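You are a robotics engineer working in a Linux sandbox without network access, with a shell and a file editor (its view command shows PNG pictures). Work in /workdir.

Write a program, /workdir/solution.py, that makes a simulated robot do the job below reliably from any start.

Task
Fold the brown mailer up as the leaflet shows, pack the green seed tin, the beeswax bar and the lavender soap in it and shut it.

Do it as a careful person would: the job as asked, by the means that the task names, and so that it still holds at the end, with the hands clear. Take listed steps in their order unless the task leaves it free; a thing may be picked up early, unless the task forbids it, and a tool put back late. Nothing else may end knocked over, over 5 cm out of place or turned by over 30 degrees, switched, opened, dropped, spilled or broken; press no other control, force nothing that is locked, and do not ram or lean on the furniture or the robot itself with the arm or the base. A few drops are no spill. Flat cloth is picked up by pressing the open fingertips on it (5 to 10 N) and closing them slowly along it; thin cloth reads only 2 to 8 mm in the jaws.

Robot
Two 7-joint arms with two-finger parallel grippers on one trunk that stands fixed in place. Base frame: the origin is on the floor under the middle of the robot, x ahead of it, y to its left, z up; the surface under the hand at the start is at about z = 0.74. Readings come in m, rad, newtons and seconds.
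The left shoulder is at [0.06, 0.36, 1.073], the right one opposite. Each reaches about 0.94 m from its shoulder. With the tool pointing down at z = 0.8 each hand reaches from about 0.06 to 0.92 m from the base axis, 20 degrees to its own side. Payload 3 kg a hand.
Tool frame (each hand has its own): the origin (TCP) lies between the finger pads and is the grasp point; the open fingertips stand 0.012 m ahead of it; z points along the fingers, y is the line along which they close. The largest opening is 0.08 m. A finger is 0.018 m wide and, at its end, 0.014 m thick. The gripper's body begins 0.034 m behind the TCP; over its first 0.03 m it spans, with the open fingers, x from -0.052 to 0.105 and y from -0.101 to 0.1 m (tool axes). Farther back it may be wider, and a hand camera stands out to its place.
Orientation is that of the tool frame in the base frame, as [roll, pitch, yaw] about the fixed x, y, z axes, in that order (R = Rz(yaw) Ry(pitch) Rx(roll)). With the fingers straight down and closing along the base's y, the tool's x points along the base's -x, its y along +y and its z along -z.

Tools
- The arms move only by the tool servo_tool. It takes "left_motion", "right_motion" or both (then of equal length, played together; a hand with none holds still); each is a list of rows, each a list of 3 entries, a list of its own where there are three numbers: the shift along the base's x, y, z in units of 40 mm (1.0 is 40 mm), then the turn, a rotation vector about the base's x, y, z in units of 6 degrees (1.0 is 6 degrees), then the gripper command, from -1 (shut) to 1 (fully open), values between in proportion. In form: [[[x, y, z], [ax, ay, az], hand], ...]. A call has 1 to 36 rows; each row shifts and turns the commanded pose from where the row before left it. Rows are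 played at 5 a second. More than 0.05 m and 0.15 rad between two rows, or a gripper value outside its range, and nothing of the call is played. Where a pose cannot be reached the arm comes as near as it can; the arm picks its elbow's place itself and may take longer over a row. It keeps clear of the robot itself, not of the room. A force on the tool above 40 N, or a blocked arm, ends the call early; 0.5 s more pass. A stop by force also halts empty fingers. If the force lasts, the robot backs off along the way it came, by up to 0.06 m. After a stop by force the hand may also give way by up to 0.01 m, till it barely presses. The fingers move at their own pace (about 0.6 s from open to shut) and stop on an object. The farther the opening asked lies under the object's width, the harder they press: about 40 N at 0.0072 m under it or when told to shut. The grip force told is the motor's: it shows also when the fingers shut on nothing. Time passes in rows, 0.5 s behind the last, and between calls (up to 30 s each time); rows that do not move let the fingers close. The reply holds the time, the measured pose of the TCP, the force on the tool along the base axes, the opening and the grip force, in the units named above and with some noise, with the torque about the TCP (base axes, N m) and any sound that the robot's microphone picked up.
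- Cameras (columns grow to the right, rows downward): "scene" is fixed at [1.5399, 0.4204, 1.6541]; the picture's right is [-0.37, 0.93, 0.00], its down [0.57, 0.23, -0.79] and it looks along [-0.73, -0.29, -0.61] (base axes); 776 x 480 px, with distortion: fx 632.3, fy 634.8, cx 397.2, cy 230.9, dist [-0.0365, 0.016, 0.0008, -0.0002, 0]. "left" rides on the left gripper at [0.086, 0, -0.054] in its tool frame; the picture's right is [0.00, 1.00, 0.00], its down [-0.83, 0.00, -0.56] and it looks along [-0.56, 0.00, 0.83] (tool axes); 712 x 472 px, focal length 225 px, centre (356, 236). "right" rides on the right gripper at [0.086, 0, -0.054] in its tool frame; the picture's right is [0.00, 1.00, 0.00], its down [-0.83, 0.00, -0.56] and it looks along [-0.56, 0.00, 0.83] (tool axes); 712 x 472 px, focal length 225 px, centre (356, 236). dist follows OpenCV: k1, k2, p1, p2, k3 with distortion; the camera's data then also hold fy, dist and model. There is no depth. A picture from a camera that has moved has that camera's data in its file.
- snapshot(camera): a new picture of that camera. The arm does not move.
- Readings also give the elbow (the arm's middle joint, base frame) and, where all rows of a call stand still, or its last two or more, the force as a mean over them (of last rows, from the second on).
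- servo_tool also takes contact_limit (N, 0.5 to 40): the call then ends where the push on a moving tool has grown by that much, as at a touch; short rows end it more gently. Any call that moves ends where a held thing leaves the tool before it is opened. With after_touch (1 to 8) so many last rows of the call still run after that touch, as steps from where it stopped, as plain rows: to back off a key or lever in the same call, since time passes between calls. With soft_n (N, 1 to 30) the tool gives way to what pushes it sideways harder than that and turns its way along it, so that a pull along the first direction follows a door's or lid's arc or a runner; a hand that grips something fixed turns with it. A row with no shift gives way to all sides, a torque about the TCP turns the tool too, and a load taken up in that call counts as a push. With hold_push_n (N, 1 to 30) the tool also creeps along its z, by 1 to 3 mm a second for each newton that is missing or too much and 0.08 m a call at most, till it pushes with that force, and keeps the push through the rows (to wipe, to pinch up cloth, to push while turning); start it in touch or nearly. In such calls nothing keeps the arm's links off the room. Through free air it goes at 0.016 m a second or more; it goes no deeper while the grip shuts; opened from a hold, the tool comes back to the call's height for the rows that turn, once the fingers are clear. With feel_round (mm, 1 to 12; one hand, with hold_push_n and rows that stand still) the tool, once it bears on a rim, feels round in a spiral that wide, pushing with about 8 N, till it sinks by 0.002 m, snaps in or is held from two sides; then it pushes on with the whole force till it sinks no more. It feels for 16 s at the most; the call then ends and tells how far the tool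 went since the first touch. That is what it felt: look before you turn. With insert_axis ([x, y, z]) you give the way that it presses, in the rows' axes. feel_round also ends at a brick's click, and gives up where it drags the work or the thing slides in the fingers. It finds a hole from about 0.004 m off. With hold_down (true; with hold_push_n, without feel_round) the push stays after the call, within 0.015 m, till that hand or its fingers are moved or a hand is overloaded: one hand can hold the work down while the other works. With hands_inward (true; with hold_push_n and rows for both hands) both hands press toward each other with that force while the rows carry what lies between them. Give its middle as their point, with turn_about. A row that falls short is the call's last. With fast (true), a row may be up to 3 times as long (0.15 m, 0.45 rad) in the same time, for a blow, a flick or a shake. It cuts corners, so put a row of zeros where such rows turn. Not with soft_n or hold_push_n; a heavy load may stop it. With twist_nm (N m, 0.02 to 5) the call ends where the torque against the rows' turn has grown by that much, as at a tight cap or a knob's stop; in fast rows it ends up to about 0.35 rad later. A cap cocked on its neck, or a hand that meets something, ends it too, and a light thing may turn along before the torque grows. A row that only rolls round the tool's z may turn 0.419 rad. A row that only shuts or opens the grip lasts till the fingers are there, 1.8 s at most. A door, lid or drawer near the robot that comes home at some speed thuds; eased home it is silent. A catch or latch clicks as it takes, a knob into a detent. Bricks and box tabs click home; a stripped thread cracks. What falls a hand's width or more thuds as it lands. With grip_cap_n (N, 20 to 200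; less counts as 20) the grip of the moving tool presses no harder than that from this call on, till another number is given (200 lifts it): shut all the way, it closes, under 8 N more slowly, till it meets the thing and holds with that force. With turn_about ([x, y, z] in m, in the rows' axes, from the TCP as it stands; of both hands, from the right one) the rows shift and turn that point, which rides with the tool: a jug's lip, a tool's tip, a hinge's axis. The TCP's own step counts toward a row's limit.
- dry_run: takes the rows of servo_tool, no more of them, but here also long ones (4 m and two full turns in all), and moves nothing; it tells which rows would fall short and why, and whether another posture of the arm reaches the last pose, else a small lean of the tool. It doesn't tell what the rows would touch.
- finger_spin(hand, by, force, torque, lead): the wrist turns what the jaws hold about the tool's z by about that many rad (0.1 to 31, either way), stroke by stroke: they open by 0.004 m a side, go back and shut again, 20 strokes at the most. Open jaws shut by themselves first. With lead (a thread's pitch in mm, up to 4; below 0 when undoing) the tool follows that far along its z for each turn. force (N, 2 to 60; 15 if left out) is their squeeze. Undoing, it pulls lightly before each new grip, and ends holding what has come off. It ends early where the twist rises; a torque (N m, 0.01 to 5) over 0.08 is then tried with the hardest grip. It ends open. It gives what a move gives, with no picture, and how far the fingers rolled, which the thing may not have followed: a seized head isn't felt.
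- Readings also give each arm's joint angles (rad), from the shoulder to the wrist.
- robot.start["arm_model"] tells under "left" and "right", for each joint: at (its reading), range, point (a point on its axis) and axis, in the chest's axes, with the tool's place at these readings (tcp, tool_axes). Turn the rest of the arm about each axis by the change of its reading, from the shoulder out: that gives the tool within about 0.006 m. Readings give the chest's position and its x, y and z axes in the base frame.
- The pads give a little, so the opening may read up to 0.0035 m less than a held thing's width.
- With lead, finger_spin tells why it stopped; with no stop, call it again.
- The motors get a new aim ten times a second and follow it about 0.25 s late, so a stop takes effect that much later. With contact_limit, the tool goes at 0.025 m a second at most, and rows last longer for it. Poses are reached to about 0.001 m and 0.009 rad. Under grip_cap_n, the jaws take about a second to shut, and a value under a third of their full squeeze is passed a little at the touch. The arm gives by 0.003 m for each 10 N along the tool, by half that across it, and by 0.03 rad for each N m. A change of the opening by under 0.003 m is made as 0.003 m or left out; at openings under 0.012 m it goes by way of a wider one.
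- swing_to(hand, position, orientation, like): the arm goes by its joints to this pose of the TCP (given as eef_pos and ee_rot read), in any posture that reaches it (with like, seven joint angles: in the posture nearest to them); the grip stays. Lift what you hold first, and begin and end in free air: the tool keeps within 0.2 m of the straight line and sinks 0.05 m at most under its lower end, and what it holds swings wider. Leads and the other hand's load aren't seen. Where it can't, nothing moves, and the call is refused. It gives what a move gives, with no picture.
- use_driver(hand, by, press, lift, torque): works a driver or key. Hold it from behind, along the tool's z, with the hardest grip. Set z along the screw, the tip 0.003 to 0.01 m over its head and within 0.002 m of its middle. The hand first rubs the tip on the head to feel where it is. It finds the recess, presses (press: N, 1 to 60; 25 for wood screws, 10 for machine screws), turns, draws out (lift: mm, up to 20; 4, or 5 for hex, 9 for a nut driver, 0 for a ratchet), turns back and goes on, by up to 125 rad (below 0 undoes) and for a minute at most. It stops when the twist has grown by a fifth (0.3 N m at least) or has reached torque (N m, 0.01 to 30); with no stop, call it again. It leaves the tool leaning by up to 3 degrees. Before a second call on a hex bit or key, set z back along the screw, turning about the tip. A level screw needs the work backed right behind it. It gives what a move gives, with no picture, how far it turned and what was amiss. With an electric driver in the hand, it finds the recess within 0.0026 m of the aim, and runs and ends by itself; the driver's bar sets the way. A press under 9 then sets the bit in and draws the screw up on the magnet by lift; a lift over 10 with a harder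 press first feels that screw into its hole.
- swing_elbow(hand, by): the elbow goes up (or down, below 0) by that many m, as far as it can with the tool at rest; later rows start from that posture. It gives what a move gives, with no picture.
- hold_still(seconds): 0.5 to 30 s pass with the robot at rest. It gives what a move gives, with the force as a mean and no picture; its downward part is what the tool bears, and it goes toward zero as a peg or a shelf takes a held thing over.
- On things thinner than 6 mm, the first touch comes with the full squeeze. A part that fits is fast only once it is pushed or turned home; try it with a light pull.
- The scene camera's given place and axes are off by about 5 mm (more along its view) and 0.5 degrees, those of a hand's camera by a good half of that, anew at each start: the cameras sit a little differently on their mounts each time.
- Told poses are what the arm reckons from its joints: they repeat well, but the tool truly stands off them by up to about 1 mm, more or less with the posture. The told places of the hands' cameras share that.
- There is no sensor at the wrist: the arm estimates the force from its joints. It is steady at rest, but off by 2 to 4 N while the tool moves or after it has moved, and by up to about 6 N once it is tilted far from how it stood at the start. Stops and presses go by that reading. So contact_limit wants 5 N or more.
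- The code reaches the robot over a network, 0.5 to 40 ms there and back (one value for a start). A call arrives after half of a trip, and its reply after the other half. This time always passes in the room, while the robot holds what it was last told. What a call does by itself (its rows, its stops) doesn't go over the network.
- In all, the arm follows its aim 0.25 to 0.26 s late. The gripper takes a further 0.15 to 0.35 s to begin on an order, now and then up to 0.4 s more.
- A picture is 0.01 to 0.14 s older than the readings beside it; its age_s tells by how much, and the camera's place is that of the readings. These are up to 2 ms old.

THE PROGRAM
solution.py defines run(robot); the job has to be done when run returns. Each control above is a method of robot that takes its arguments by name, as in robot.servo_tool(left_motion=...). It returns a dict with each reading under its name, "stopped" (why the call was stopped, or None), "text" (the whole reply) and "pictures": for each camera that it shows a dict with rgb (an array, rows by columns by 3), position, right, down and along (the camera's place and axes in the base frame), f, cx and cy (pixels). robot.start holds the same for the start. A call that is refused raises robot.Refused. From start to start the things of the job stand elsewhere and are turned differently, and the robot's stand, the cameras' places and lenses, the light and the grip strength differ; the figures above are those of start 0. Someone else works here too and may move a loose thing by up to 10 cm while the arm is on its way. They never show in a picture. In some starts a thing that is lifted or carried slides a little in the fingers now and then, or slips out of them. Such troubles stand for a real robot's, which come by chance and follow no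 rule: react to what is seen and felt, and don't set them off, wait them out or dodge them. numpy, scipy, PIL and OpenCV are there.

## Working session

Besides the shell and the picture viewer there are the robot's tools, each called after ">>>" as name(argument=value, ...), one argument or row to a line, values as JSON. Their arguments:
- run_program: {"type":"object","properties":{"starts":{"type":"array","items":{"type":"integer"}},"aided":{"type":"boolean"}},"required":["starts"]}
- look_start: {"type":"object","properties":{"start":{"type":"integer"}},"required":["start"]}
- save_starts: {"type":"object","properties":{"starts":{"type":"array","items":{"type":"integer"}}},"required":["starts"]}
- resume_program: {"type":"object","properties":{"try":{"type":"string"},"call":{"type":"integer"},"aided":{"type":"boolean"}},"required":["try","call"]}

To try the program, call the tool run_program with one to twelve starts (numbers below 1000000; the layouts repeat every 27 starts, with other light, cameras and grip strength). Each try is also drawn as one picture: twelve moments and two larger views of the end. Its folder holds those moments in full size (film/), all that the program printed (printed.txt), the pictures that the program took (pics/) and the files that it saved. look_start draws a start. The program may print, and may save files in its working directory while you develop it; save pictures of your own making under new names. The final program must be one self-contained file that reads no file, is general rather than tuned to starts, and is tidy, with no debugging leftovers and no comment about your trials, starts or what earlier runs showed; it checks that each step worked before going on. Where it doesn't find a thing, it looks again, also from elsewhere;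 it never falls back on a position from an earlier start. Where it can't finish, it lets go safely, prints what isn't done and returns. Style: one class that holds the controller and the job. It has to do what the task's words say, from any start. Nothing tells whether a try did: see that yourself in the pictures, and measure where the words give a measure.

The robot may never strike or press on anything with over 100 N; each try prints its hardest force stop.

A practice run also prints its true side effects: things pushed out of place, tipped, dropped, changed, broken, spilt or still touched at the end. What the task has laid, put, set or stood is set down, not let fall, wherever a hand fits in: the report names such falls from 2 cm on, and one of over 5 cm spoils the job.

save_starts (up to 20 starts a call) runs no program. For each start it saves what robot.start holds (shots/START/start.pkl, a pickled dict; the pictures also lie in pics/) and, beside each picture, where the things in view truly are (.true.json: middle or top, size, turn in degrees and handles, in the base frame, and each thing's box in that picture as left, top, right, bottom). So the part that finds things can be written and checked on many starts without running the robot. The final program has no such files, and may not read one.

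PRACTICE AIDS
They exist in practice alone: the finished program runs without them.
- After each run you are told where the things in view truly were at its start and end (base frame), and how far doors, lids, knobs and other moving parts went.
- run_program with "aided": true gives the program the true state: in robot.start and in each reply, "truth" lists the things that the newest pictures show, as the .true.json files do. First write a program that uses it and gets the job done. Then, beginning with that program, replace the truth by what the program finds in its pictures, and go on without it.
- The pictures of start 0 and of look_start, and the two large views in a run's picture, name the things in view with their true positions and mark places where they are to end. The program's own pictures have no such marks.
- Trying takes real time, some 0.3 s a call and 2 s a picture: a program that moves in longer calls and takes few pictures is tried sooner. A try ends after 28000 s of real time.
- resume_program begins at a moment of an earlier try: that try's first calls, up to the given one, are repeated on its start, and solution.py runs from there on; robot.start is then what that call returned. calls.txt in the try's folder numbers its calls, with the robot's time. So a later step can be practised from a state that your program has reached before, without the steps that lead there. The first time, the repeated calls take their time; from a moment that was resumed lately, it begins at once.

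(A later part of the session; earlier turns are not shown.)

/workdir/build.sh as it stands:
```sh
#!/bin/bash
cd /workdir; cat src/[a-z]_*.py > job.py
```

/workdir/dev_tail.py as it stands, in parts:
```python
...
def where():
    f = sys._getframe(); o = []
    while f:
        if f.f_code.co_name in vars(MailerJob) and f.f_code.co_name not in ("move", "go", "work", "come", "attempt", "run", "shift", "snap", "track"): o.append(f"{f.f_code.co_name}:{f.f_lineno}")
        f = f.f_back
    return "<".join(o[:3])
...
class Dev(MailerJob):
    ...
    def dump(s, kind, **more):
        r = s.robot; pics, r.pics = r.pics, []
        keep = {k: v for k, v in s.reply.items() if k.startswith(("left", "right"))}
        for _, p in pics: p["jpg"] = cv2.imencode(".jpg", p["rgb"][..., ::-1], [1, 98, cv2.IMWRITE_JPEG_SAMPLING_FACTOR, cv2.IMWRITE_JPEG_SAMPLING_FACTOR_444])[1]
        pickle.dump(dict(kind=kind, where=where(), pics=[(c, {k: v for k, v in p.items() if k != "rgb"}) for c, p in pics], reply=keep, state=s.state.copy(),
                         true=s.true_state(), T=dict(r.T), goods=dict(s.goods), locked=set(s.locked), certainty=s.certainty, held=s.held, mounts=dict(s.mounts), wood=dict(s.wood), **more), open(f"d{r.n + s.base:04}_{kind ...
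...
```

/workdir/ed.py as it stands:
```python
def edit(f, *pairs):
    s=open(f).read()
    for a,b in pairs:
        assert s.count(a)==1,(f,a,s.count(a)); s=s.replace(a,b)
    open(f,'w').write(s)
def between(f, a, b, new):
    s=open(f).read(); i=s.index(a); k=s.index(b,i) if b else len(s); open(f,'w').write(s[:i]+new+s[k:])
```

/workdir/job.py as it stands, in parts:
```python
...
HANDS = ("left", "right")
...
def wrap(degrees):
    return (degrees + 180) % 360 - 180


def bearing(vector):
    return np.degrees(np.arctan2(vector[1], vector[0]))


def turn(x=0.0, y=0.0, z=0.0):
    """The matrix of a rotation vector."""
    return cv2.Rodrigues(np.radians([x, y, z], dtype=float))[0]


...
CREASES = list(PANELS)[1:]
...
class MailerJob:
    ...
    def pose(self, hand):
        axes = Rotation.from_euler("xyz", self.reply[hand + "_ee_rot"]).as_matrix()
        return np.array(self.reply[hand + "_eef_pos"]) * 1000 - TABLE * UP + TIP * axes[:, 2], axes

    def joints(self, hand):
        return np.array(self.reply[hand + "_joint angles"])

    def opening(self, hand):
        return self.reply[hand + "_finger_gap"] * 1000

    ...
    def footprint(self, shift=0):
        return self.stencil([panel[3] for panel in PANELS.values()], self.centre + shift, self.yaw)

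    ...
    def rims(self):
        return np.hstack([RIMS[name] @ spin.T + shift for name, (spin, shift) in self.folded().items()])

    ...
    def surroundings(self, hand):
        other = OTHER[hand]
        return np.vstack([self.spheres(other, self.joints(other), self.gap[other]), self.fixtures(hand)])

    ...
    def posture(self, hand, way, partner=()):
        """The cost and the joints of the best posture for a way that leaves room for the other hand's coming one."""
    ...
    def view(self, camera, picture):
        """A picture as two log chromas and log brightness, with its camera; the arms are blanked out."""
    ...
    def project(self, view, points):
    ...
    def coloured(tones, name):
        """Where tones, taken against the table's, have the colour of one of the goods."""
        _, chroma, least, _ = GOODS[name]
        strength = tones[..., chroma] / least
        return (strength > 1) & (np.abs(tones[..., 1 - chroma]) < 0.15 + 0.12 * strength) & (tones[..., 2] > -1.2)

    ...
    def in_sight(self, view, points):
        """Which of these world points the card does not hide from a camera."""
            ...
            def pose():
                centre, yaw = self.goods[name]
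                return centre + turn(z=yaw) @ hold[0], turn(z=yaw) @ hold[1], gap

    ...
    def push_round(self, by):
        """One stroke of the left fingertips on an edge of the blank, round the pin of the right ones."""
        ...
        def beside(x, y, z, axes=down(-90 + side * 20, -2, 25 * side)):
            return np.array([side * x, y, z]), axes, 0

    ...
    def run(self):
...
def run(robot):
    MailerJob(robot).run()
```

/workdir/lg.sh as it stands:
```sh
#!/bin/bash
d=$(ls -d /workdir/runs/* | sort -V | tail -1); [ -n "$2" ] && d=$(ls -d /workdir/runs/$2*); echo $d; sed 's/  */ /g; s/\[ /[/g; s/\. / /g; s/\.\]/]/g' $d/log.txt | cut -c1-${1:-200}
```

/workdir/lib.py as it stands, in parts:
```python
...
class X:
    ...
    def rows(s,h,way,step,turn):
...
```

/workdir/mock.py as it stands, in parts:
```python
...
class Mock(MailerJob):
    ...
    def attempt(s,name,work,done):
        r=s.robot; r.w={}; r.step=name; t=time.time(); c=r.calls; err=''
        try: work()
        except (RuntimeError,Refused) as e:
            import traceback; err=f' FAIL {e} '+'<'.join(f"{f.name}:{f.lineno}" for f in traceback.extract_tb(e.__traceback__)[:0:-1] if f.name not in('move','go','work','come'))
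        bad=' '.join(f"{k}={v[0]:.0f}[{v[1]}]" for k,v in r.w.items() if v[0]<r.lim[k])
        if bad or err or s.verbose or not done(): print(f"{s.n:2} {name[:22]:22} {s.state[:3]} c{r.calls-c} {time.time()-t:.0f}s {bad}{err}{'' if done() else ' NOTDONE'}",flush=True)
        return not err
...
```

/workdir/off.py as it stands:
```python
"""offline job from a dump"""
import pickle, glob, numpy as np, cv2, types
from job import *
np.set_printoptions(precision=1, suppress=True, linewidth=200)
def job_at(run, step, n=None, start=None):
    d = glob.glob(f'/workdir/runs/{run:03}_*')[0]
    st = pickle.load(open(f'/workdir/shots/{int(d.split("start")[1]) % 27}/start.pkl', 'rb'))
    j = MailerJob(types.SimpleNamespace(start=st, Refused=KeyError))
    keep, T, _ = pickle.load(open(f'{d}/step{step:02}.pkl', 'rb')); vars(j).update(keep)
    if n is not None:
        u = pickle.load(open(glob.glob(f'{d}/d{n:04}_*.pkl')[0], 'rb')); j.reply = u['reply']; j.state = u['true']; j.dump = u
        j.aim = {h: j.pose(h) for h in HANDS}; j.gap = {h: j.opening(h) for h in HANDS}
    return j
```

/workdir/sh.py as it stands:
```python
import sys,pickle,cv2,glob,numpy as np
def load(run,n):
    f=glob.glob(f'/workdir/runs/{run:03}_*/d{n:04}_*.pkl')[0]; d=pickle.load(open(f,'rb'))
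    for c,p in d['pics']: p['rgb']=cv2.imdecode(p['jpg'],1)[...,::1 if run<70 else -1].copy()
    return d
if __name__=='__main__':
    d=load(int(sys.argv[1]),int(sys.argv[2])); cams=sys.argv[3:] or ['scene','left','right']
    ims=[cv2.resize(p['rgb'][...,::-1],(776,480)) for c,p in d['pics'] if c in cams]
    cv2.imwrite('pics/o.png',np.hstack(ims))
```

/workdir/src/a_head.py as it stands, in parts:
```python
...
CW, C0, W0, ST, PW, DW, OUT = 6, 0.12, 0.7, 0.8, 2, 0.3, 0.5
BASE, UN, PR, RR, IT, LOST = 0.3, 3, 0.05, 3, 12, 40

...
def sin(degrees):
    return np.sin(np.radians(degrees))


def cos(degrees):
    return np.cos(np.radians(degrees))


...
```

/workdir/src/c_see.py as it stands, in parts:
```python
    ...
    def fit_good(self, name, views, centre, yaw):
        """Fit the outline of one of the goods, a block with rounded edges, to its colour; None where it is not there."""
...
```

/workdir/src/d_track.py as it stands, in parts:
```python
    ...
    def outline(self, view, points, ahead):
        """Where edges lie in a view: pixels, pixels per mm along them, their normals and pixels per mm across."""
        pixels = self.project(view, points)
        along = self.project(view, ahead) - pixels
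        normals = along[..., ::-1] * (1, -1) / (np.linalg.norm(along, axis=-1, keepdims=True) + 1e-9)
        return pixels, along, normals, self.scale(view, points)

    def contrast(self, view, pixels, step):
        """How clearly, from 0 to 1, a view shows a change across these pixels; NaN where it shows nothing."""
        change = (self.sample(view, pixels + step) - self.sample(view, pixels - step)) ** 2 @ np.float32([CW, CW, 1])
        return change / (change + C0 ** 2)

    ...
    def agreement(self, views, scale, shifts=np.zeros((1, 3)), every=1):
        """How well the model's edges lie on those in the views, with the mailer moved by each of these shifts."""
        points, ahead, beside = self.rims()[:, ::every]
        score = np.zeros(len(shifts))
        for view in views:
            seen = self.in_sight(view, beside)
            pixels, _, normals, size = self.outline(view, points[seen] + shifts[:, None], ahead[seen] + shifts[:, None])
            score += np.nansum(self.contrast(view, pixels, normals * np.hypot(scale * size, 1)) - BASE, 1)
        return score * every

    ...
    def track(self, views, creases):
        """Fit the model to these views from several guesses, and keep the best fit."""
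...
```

```bash
cd /workdir && cat ov.py; cat > rp.py <<'E'
"""replay helpers: at('071_start4', n) -> job with the state of dump n, views"""
import pickle, glob, sys, types, time, os
os.environ.setdefault('OMP_NUM_THREADS','1'); os.environ.setdefault('OPENBLAS_NUM_THREADS','1')
from job import *
import job
np.set_printoptions(precision=1, suppress=True, linewidth=200)
SH = dict(zip(CREASES, "fw bw lid tk rfe rbe ro rt ri rw lfe lbe lo lt li lw".split()))
def fmt(e, lim=3.5): return f"{e[0]:5.1f} {e[1]:5.1f} {e[2]:5.1f} " + " ".join(f"{SH[k]}={v:.0f}" for k, v in zip(CREASES, e[3:]) if abs(v) > lim)
def dumps(run, kind): return sorted(int(f.split('/d')[-1][:4]) for f in glob.glob(f'/workdir/runs/{run}/d*_{kind}.pkl'))
_steps = {}
def at(run, n, kind='*', cls=MailerJob, robot=None):
    d = f'/workdir/runs/{run}'
    if run not in _steps: _steps[run] = ([pickle.load(open(f, 'rb')) for f in sorted(glob.glob(d + '/step*.pkl'))], pickle.load(open(f'/workdir/shots/{int(run.split("start")[1]) % 27}/start.pkl', 'rb')))
    steps, st = _steps[run]
    j = cls(robot(st) if robot else types.SimpleNamespace(start=st, Refused=KeyError))
    import copy
    vars(j).update(copy.deepcopy(([s for s in steps if s[2] <= n] or steps)[-1][0]))
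    u = j.dump = pickle.load(open(sorted(glob.glob(f'{d}/d{n:04}_{kind}.pkl'))[0], 'rb')); j.reply = u['reply']
    for k in ('state', 'goods', 'locked', 'certainty', 'held', 'mounts', 'wood'): setattr(j, k, u[k])
    j.aim = {h: j.pose(h) for h in HANDS}; j.gap = {h: j.opening(h) for h in HANDS}
    for c, p in u['pics']: p['rgb'] = cv2.imdecode(p['jpg'], 1)[..., ::-1]
    j.pics = u['pics'][-3:]; j.views = [j.view(c, p) for c, p in j.pics]
    return j
def crop(j, v, rgb, states, size=400, pts=None):
    keep = j.state.copy(); P = []
    for st, col in states:
        j.state = st.copy(); p, _, b = j.rims(); P.append((j.project(v, p[j.in_sight(v, b)]), col))
    j.state = keep
    al = np.vstack([p for p, _ in P] + ([pts] if pts is not None else [])).clip(0, np.array(rgb.shape[1::-1]) - 1); lo, hi = al.min(0) - 20, al.max(0) + 20; c, h = (lo + hi) / 2, (hi - lo).max() / 2; k = size / 2 / h
    im = cv2.warpAffine(np.ascontiguousarray(rgb[..., ::-1]), np.array([[k, 0, size / 2 - k * c[0]], [0, k, size / 2 - k * c[1]]]), (size, size), flags=cv2.INTER_CUBIC)
    for p, col in P:
        for q in (p - c) * k + size / 2: cv2.circle(im, tuple(np.int32(q.clip(-999, 999))), 1, col, -1)
    return im
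E
python3 - <<'E'
from rp import *
o=[]
for n in (31,33):
    j=at('071_start4',n,'good'); c,p=j.pics[-1]; v=j.views[-1]; im=p['rgb'][...,::-1].copy(); m=j.coloured(v['tone']-j.wood[c],'beeswax bar'); im2=im.copy(); im2[m]=(255,0,0); im2[np.isnan(v['tone'][...,0])]//=2
    o.append(np.vstack([im[100:400,150:560],im2[100:400,150:560]]))
cv2.imwrite('pics/o.png',cv2.resize(np.hstack(o),None,fx=1.4,fy=1.4))
E
```

```text
"""ov.py run n [n...] : crops of the three views with the true model"""
import sys
from off import *
from sh import load
def views_of(j, d):
    j.reply = d['reply']; return [j.view(c, p) for c, p in d['pics']]
def crop(j, view, rgb, states=(), size=420, pts=None):
    px = j.project(view, j.card_points()); lo, hi = px.min(0).clip(0), np.minimum(px.max(0), rgb.shape[1::-1])
    c, r = (lo + hi) / 2, max((hi - lo).max() / 2 + 10, 30); k = size / (2 * r)
    im = cv2.warpAffine(np.ascontiguousarray(rgb[..., ::-1]), np.array([[k, 0, size / 2 - k * c[0]], [0, k, size / 2 - k * c[1]]]), (size, size), flags=cv2.INTER_CUBIC)
    for st, col in states:
        keep = j.state; j.state = st; places = j.folded(); j.state = keep
        for name, (spin, shift) in places.items():
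            P = np.c_[PANELS[name][3], np.full(len(PANELS[name][3]), 1.5)] @ spin.T + shift
            cv2.polylines(im, [np.int32(((j.project(view, P) - c) * k + size / 2) * 16)], True, col, 1, cv2.LINE_AA, 4)
    if pts is not None:
        for p, col in zip(*pts): cv2.circle(im, np.int32(((p - c) * k + size / 2) * 16), 14, col, -1, cv2.LINE_AA, 4)
    return im
if __name__ == '__main__':
    run = int(sys.argv[1]); j = job_at(run, 5); rows = []
    for n in map(int, sys.argv[2:]):
        d = load(run, n); j.state = d['true']; vs = views_of(j, d)
        rows.append(np.hstack([crop(j, v, p['rgb']) for v, (c, p) in zip(vs, d['pics'])]))
    cv2.imwrite('pics/o.png', np.vstack(rows))
```

View /workdir/pics/o.png

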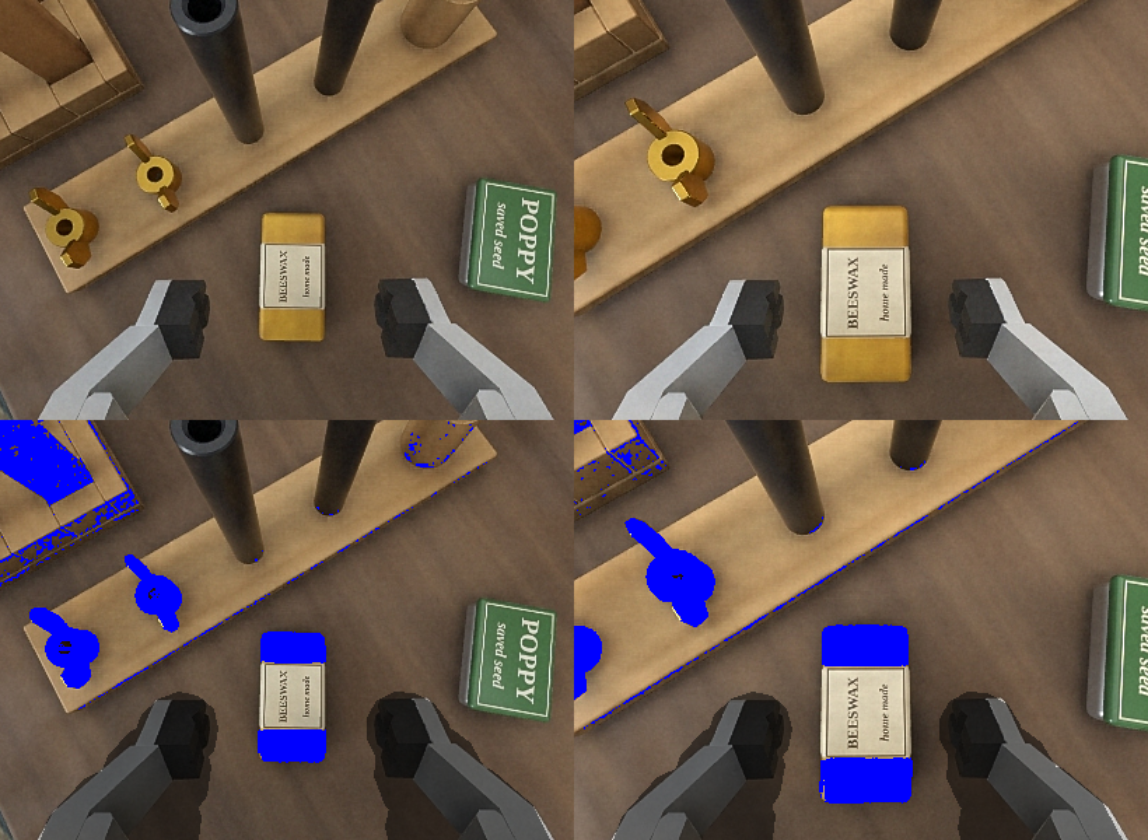

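```bash
cd /workdir && python3 - <<'E'
from ed import *
between('src/c_see.py','''        seen = []
        for view in views:
            near''','''        if not seen:
            return None
''','''        seen = []
        for view in views:
            body, near = (self.project(view, (corners * grown) @ turn(z=yaw).T + centre) for grown in (1, (1.6, 1.9, 1)))
            shape = view["tone"].shape[:2]
            if near.min() < -20 or (near.max(0) > np.add(shape[::-1], 20)).any():
                continue
            body, near = (cv2.fillConvexPoly(np.zeros(shape, np.uint8), cv2.convexHull(np.int32(hull)), 1) for hull in (body, near))
            blobs = cv2.connectedComponents(cv2.medianBlur(near & self.coloured(view["tone"] - self.wood[view["camera"]], name), 3))[1]
            mask = (blobs > 0) & (np.bincount(blobs.ravel(), body.ravel()) > 0.02 * body.sum())[blobs]
            if mask.sum() > 0.09 * near.sum():
                seen.append((view, (np.argwhere(mask)[:, ::-1] @ ways).max(0)))
''')
E
./build.sh; cat > t5.py <<'E'
"""fit_good on all dumps of runs"""
from rp import *
for run in sys.argv[1:]:
    o=[]
    for n in dumps(run,'good'):
        j=at(run,n,'good'); d=j.dump; name=d['name']; t=d['T'][name]; c=np.array([t['centre'][0]*1000,t['centre'][1]*1000,0])
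        vs=[v for v in j.views if v['camera']==d['hand']][-1:]
        g=j.fit_good(name,vs,*d['was'][name])
        e=(np.linalg.norm((g[0]-c)[:2]),abs(wrap(2*(g[1]-t['yaw']))/2)) if g else (99,99); o.append(e)
        if e[0]>3 or e[1]>3.5: print(run,n,name,np.array(e),'was',np.linalg.norm((d['was'][name][0]-c)[:2]).round(1),d['where'][:60])
    print(run,len(o),np.median(o,0))
E
python3 t5.py 071_start4 071_start14 071_start24 071_start6 071_start25 071_start11; for s in 14 24 6; do grep LOOK runs/071_start$s/log.txt | sed 's/.*ERR//' | tr -d '[]' | awk '{x+=$1*$1;y+=$2*$2;z+=$3*$3;n++; if($1*$1+$2*$2>6||$3*$3>2)print} END{print n,sqrt(x/n),sqrt(y/n),sqrt(z/n)}'; done
```

```text
071_start4 95 beeswax bar [99 99] was 9.6 look_at_good:1809<pick:981<clear_table:1007
071_start4 195 beeswax bar [99 99] was 10.7 look_at_good:1809<pick:981<clear_table:1007
071_start4 67 [0.8 0.8]
071_start14 30 green seed tin [3.2 0.6] was 1.5 look_at_good:1809<pick:968<clear_table:1007
071_start14 43 green seed tin [3.7 5.9] was 2.8 look_at_good:1809<clear_table:1020
071_start14 585 lavender soap [4.9 0.3] was 2.1 look_at_good:1809<put_in:1080<pack:1055
071_start14 590 green seed tin [3.2 0.2] was 3.7 look_at_good:1809<pick:968<put_in:1065
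071_start14 592 green seed tin [3.1 0.2] was 3.6 look_at_good:1809<pick:971<put_in:1065
071_start14 594 green seed tin [3.2 0.2] was 3.1 look_at_good:1809<pick:972<put_in:1065
071_start14 610 green seed tin [3.2 0.2] was 3.7 look_at_good:1809<put_in:1080<pack:1055
071_start14 632 beeswax bar [4.3 0.4] was 2.3 look_at_good:1809<put_in:1080<pack:1055
071_start14 24 [2.1 0.2]
071_start24 24 [1.2 0.4]
071_start6 12 [1.4 0.3]
071_start25 94 green seed tin [99 99] was 6.4 look_at_good:1809<clear_table:1020
071_start25 15 [0.9 0.3]
071_start11 12 [0.5 0.1]
  2.2 -4.1 -1.4 bw=-30 lid=121 tf=-5 rbe=24 rlw=4 lbe=176
  1.8 -1.8  0.5 rwt=4 riw=-5 rlw=124 lbe=4 liw=-4 llw=55
 3.  0.3 2.1 riw=-5 rlw=112 lwt=12 liw=-11 llw=27
59 1.18593 0.954738 0.467956
 -0.8 -4.   1.9 
45 1.07868 0.669992 0.335989
 -2.5 -0.5  0.5 riw=-4
 -0.6 -4.1 -1.4 bw=-17 lid=28 tf=-10 rbe=17 rlw=10 lbe=15 llw=6
54 1.03593 0.726228 0.354338
```

```bash
cd /workdir && python3 - <<'E'
from ed import *
edit('src/d_track.py',('''            pixels, _, normals, size = self.outline(view, points[seen] + shifts[:, None], ahead[seen] + shifts[:, None])
            score += np.nansum(self.contrast(view, pixels, normals * np.hypot(scale * size, 1)) - BASE, 1)
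''','''            if seen.any():
                pixels, _, normals, size = self.outline(view, points[seen] + shifts[:, None], ahead[seen] + shifts[:, None])
                step = normals * np.hypot(scale * size, 1)
                inward = np.sign(((self.project(view, points[seen]) - self.project(view, beside[seen])) * normals).sum(2, keepdims=True))
                within = self.contrast(view, pixels + inward * (2 * step + IN * size * normals), step)
                score += np.nansum(self.contrast(view, pixels, step) - np.fmax(TX * within, BASE), 1)
'''),
('''"""How well the model's edges lie on those in the views, with the mailer moved by each of these shifts."""''',
 '''"""How well the model's edges lie on edges of plain surfaces in the views, for each of these shifts of the mailer."""'''))
edit('src/a_head.py',("BASE, UN,","IN, TX = 3, 1\nBASE, UN,"))
E
./build.sh; cat > t6.py <<'E'
"""t6.py run[,run] [n..] [K=v] [stress=mm] : tracker on dumped looks"""
from rp import *
stress=0; show=0; every=1; CR=None
for a in sys.argv[2:]:
    if '=' in a:
        k,v=a.split('='); globals()[k]=eval(v); setattr(job,k,eval(v))
ns=[int(a) for a in sys.argv[2:] if '=' not in a]; rows=[]; rng=np.random.default_rng(0)
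for run in sys.argv[1].split(','):
    E=[]; S=[]; bad=0; t=time.time()
    for n in ns or dumps(run,'look')[::every]:
        j=at(run,n,'look'); d=j.dump; cr=d['creases']; true=d['true']
        if len(cr)>10 or CR is not None: cr=CR or (("front","back","lid") if true[3]>20 else ()); j.state[3:]=np.where([c in cr for c in CREASES],j.state[3:],true[3:])
        else: j.state[3:]=np.where((np.abs(j.state[3:]-true[3:])>20)&[c not in cr for c in CREASES],true[3:],j.state[3:])
        if np.abs(j.state-true)[:2].max()>100: j.state[:3]=true[:3]
        if stress: a=rng.uniform(0,360); j.state[:3]=true[:3]+(stress*cos(a),stress*sin(a),rng.uniform(-25,25))
        start=j.state.copy()
        try: j.track(j.views,cr); lost=''
        except RuntimeError: lost='LOST'
        e=j.state-true; est=j.state.copy(); j.state=true.copy(); ts=j.agreement(j.views,0.8)[0]; j.state=est
        false=max([f[0] for f in j.fits if np.abs(f[1]-true)[:3].max()>10],default=-99); good=max([f[0] for f in j.fits if np.abs(f[1]-true)[:3].max()<=10],default=-99); S.append((good,false))
        w=lost or np.abs(e[:3]).max()>3 or max([abs(e[3+CREASES.index(c)]) for c in cr],default=0)>6; bad+=bool(w)
        if not w: E.append(e[:3])
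        if w or ns or good-false<40: print(run[4:],n,f"{d['where'][9:40]:24.24} t{d['T']['brown mailer']['tilt']:.0f} {lost} ERR {fmt(e):40} |was {fmt(start-true,8):25} | {ts:.0f}",[round(f[0]) for f in j.fits],flush=True)
        if show: rows.append(np.hstack([crop(j,v,p['rgb'],[(true,(0,255,0)),(est,(255,0,0))]) for v,(c,p) in zip(j.views,j.pics)]))
    S=np.array(S); print(run,'n',len(S),'bad',bad,'rms',np.sqrt(np.mean(np.square(E),0)).round(2) if E else '','good min/med',S[:,0].min().round(),np.median(S[:,0]).round(),'false max',np.sort(S[:,1])[-3:].round(),f'{time.time()-t:.0f}s')
if rows: cv2.imwrite('pics/o.png',np.vstack(rows))
E
(python3 t6.py 071_start25,071_start14 > /tmp/a.txt 2>&1 & python3 t6.py 071_start6,071_start24 > /tmp/b.txt 2>&1; wait); cat /tmp/a.txt /tmp/b.txt | cut -c1-220
```

```text
start25 100 lay_out:1252             t0 LOST ERR   0.0   0.0   0.0 bw=-15 lid=-18 rfe=-19 ri=19 lfe=-11 lo=-4 lw=-14 |was   0.0   0.0   0.0 bw=-15 lid=-18 rfe=-19 ri=19 lfe=-11 lw=-14 | 114 [1, -61, -78]
start25 106 lay_out:1256             t0 LOST ERR   0.0   0.0   0.0 bw=-16 lid=-19 rfe=-20 ri=18 lfe=-13 lo=-6 lw=-13 |was   0.0   0.0   0.0 bw=-16 lid=-19 rfe=-20 ri=18 lfe=-13 lw=-13 | 78 [-23, -20]
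start25 112 lay_out:1262             t0 LOST ERR   0.0   0.0   0.0 bw=-16 lid=-17 ri=17 lfe=-15 lw=-14 |was   0.0   0.0   0.0 bw=-16 lid=-17 ri=17 lfe=-15 lw=-14 | -83 [-112, -93, -103, -69, -76]
start25 119 recover:1684             t0 LOST ERR   0.0   0.0   0.0                        |was   0.0   0.0   0.0         | -109 [-95, -72, -77, -59, -47]
071_start25 n 6 bad 4 rms [1.1 0.1 0.2] good min/med -112.0 -10.0 false max [-56. -47. -40.] 5s
start14 257 recover:1684             t1  ERR   1.6  -4.2  -1.4 bw=-6 lid=11 rw=5      |was  -1.8  -2.3  -1.7 bw=-50 lid=23 | -10 [109, 167, 43]
start14 438 roll_side:1490           t0  ERR   3.0   0.1   2.0 ri=-5 lt=12 li=-11     |was  -0.2  -3.7  -2.8 lt=12 li=-11 | 106 [217, 207, -23]
071_start14 n 59 bad 2 rms [1.1 0.8 0.3] good min/med 62.0 212.0 false max [44. 50. 58.] 69s
start6 236 recover:1684             t1  ERR  -0.6  -2.9  -1.5 bw=-119 lid=19         |was  -0.9  -1.6  -2.1 bw=-48 lid=21 | 9 [153, 66]
071_start6 n 54 bad 1 rms [1.1 0.4 0.3] good min/med 104.0 212.0 false max [52. 57. 66.] 62s
start24 139 crease_back:1367         t0  ERR  -0.8  -4.0   1.9                        |was  -1.4 -10.3   0.1 fw=13   | 78 [252, -72]
071_start24 n 45 bad 1 rms [1.1 0.3 0.2] good min/med 94.0 241.0 false max [14. 24. 25.] 48s
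```

```bash
cd /workdir; (python3 t6.py 071_start14 stress=100 > /tmp/a.txt 2>&1 & python3 t6.py 071_start6 stress=100 > /tmp/b.txt 2>&1; wait); cat /tmp/a.txt /tmp/b.txt | cut -c1-200; python3 t6.py 071_start6 236 241 show=1 | cut -c1-200
```

```text
start14 257 recover:1684             t1  ERR   2.2  -4.4  -1.3 bw=-30 lid=121 tk=-4 rw=4 |was  86.4  50.4  16.6 bw=-50 lid=23 | -10 [-40, -28, -34, 109, -20]
start14 438 roll_side:1490           t0  ERR   3.0   0.1   2.0 ri=-5 lt=12 li=-11     |was   4.9 -99.9  -0.1 lt=12 li=-11 | 106 [-14, -14, -11, 217, -23]
071_start14 n 59 bad 2 rms [1.1 0.8 0.3] good min/med 62.0 212.0 false max [22. 24. 33.] 103s
start6 236 recover:1684             t1  ERR  -0.6  -2.9  -1.5 bw=-119 lid=19         |was -77.7  63.0  19.5 bw=-48 lid=21 | 9 [-20, -62, -24, 153, -42]
071_start6 n 54 bad 1 rms [1.1 0.4 0.3] good min/med 104.0 212.0 false max [ 0. 31. 74.] 92s
start6 236 recover:1684             t1  ERR  -0.6  -2.9  -1.5 bw=-119 lid=19         |was  -0.9  -1.6  -2.1 bw=-48 lid=21 | 9 [153, 66]Traceback (most recent call last):
  File "/workdir/t6.py", line 11, in <module>
    j=at(run,n,'look'); d=j.dump; cr=d['creases']; true=d['true']
  File "/workdir/rp.py", line 18, in at
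    u = j.dump = pickle.load(open(sorted(glob.glob(f'{d}/d{n:04}_{kind}.pkl'))[0], 'rb')); j.reply = u['reply']
                                  ~~~~~~~~~~~~~~~~~~~~~~~~~~~~~~~~~~~~~~~~~~~~^^^
IndexError: list index out of range
```

```bash
cd /workdir && ./lg.sh 200 071_start6 | grep "LOOK.*recover" | tail -2; python3 t6.py 071_start6 236 $(ls runs/071_start6/d02[23]*look.pkl | head -1 | sed 's/.*\/d0//; s/_.*//') show=1 | cut -c1-200
```

```text
 236 LOOK look:873<recover:1684 6s [216, 91] moved [0.3 -2.5 0.7] fw=39 bw=77 lid=8 tf=-10 rbe=-3 rlw=10 lbe=-5 llw=7 ERR [-0.6 -4.1 -1.4] bw=-17 lid=28 tf=-10 rbe=17 rlw=10 lbe=15 llw=6
 242 LOOK look:873<recover:1686 7s [233, 94] moved [-0.2 -1.6 0.1] fw=40 bw=68 lid=7 tf=-9 rwt=5 riw=-5 rlw=8 lbe=-15 lwt=5 liw=-7 llw=11 ERR [-0.7 -0.8 0.1] bw=-17 lid=27 tf=-9 rbe=19 rwt=5 riw=-5 rl
start6 236 recover:1684             t1  ERR  -0.6  -2.9  -1.5 bw=-119 lid=19         |was  -0.9  -1.6  -2.1 bw=-48 lid=21 | 9 [153, 66]
start6 236 recover:1684             t1  ERR  -0.6  -2.9  -1.5 bw=-119 lid=19         |was  -0.9  -1.6  -2.1 bw=-48 lid=21 | 9 [153, 66]
071_start6 n 2 bad 2 rms  good min/med 153.0 153.0 false max [66. 66.] 4s
```

```bash
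cd /workdir && python3 t6.py 071_start6 236 242 show=1 | cut -c1-200
```

```text
start6 236 recover:1684             t1  ERR  -0.6  -2.9  -1.5 bw=-119 lid=19         |was  -0.9  -1.6  -2.1 bw=-48 lid=21 | 9 [153, 66]
start6 242 recover:1686             t0  ERR  -0.6  -0.5  -0.0                        |was  -0.6   0.7  -0.0 lid=28  | 253 [253, 206, 32]
071_start6 n 2 bad 1 rms [0.7 0.5 0. ] good min/med 153.0 203.0 false max [32. 66.] 5s
```

View /workdir/pics/o.png

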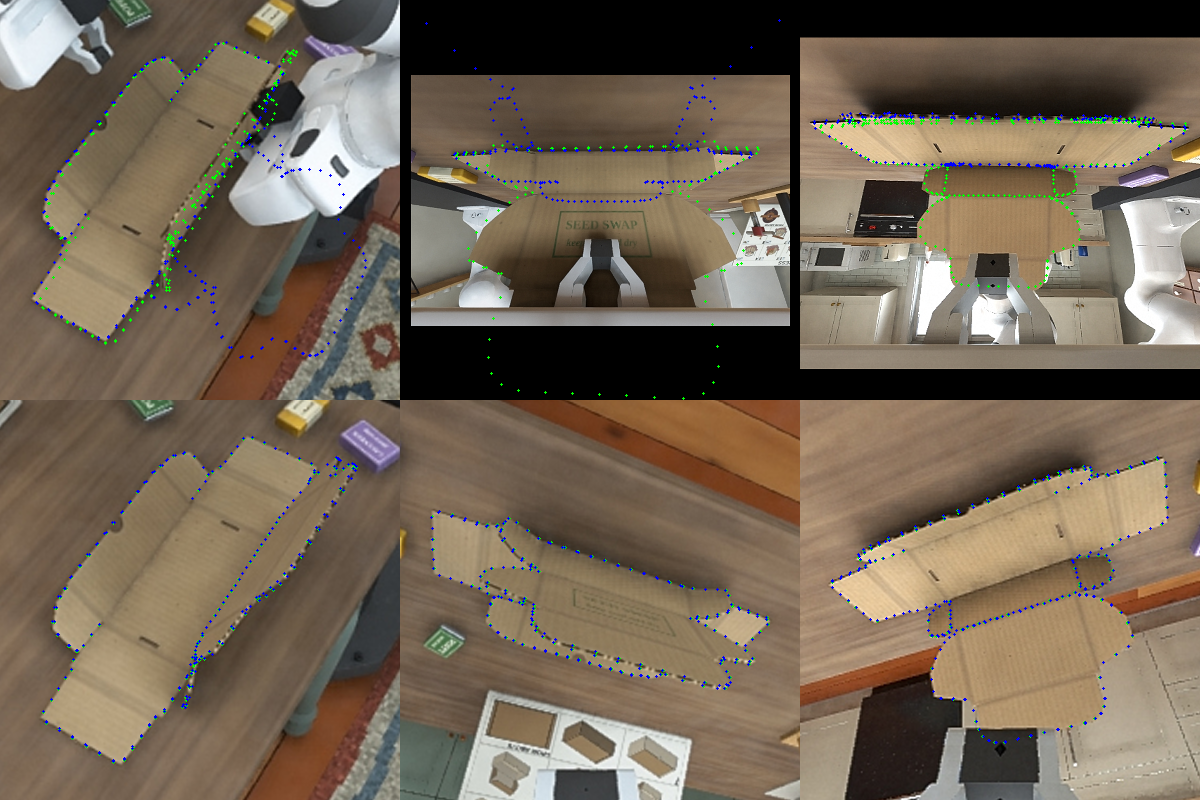

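```bash
cd /workdir && cat > x2.py <<'E'
from rp import *
nm=['upper']*4+['elbow']*3+['fore']*3+['bar']*4+['bulge']+['w6']*2+['body']*14+['finger']*6+['cam']*2+['box']*3+['wrist']*4
class J(MailerJob):
    def routes(s,hand,way,partner=()):
        r=super().routes(hand,way,partner); c,q=s.posture(hand,way); ar=s.surroundings(hand); print('routes',len(r),way[0][0],bearing(way[0][1][:,0]),c,q*100); return r
    def travel(s,*a,**k): raise SystemExit
j=at('071_start11',75,'look',J); j.state=j.dump['true']; print(j.state[:3],j.joints('right')*100,j.joints('left')*100, j.goods)
cv2.imwrite('pics/o.png',np.uint8(np.dstack([j.clutter.clip(0,100)*2,j.support.clip(0,100)*2,j.footprint()*200]))[::-1,::-1].repeat(2,0).repeat(2,1))
j.push_round(1.1*wrap(-j.yaw))
E
python3 x2.py 2>&1 | tail -12 | cut -c1-250; python3 - <<'E'
from rp import *
j=at('071_start6',30,'good'); print(j.joints('left')*100, j.limits*100, j.pose('left')[0], bearing(j.pose('left')[1][:,0]), j.joints('right')*100,j.pose('right')[0])
E
```

```text
[ 562.6  220.2 -181.9] [ 76.8  99.7   7.2 139.3   5.4  65.1 -81. ] [  -5.9  -25.1   -2.3  236.7   35.1  107.9 -147.7] {'green seed tin': (array([260.8,  -2. ,   0. ]), np.float64(91.08142234923248)), 'lavender soap': (array([303.8,  75.5,   0. ]), np
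Traceback (most recent call last):
  File "/workdir/x2.py", line 9, in <module>
    j.push_round(1.1*wrap(-j.yaw))
    ~~~~~~~~~~~~^^^^^^^^^^^^^^^^^^
  File "/workdir/job.py", line 1303, in push_round
    raise RuntimeError("no edge of the blank is in reach")
RuntimeError: no edge of the blank is in reach
[ -95.8   78.9  140.7  281.2 -140.5   78.9 -331.1] [[-286.2 -172.8 -286.2   10.5 -286.2  -57.6 -364.8]
 [ 286.2  172.8  286.2  303.7  286.2  312.4  207.7]] [287.7 126.1  65.8] -108.00254438216018 [  -6.8  -23.7   -2.6  235.1   35.1  108.7 -149.4] [ 520.1 -350.1  314.9]
```

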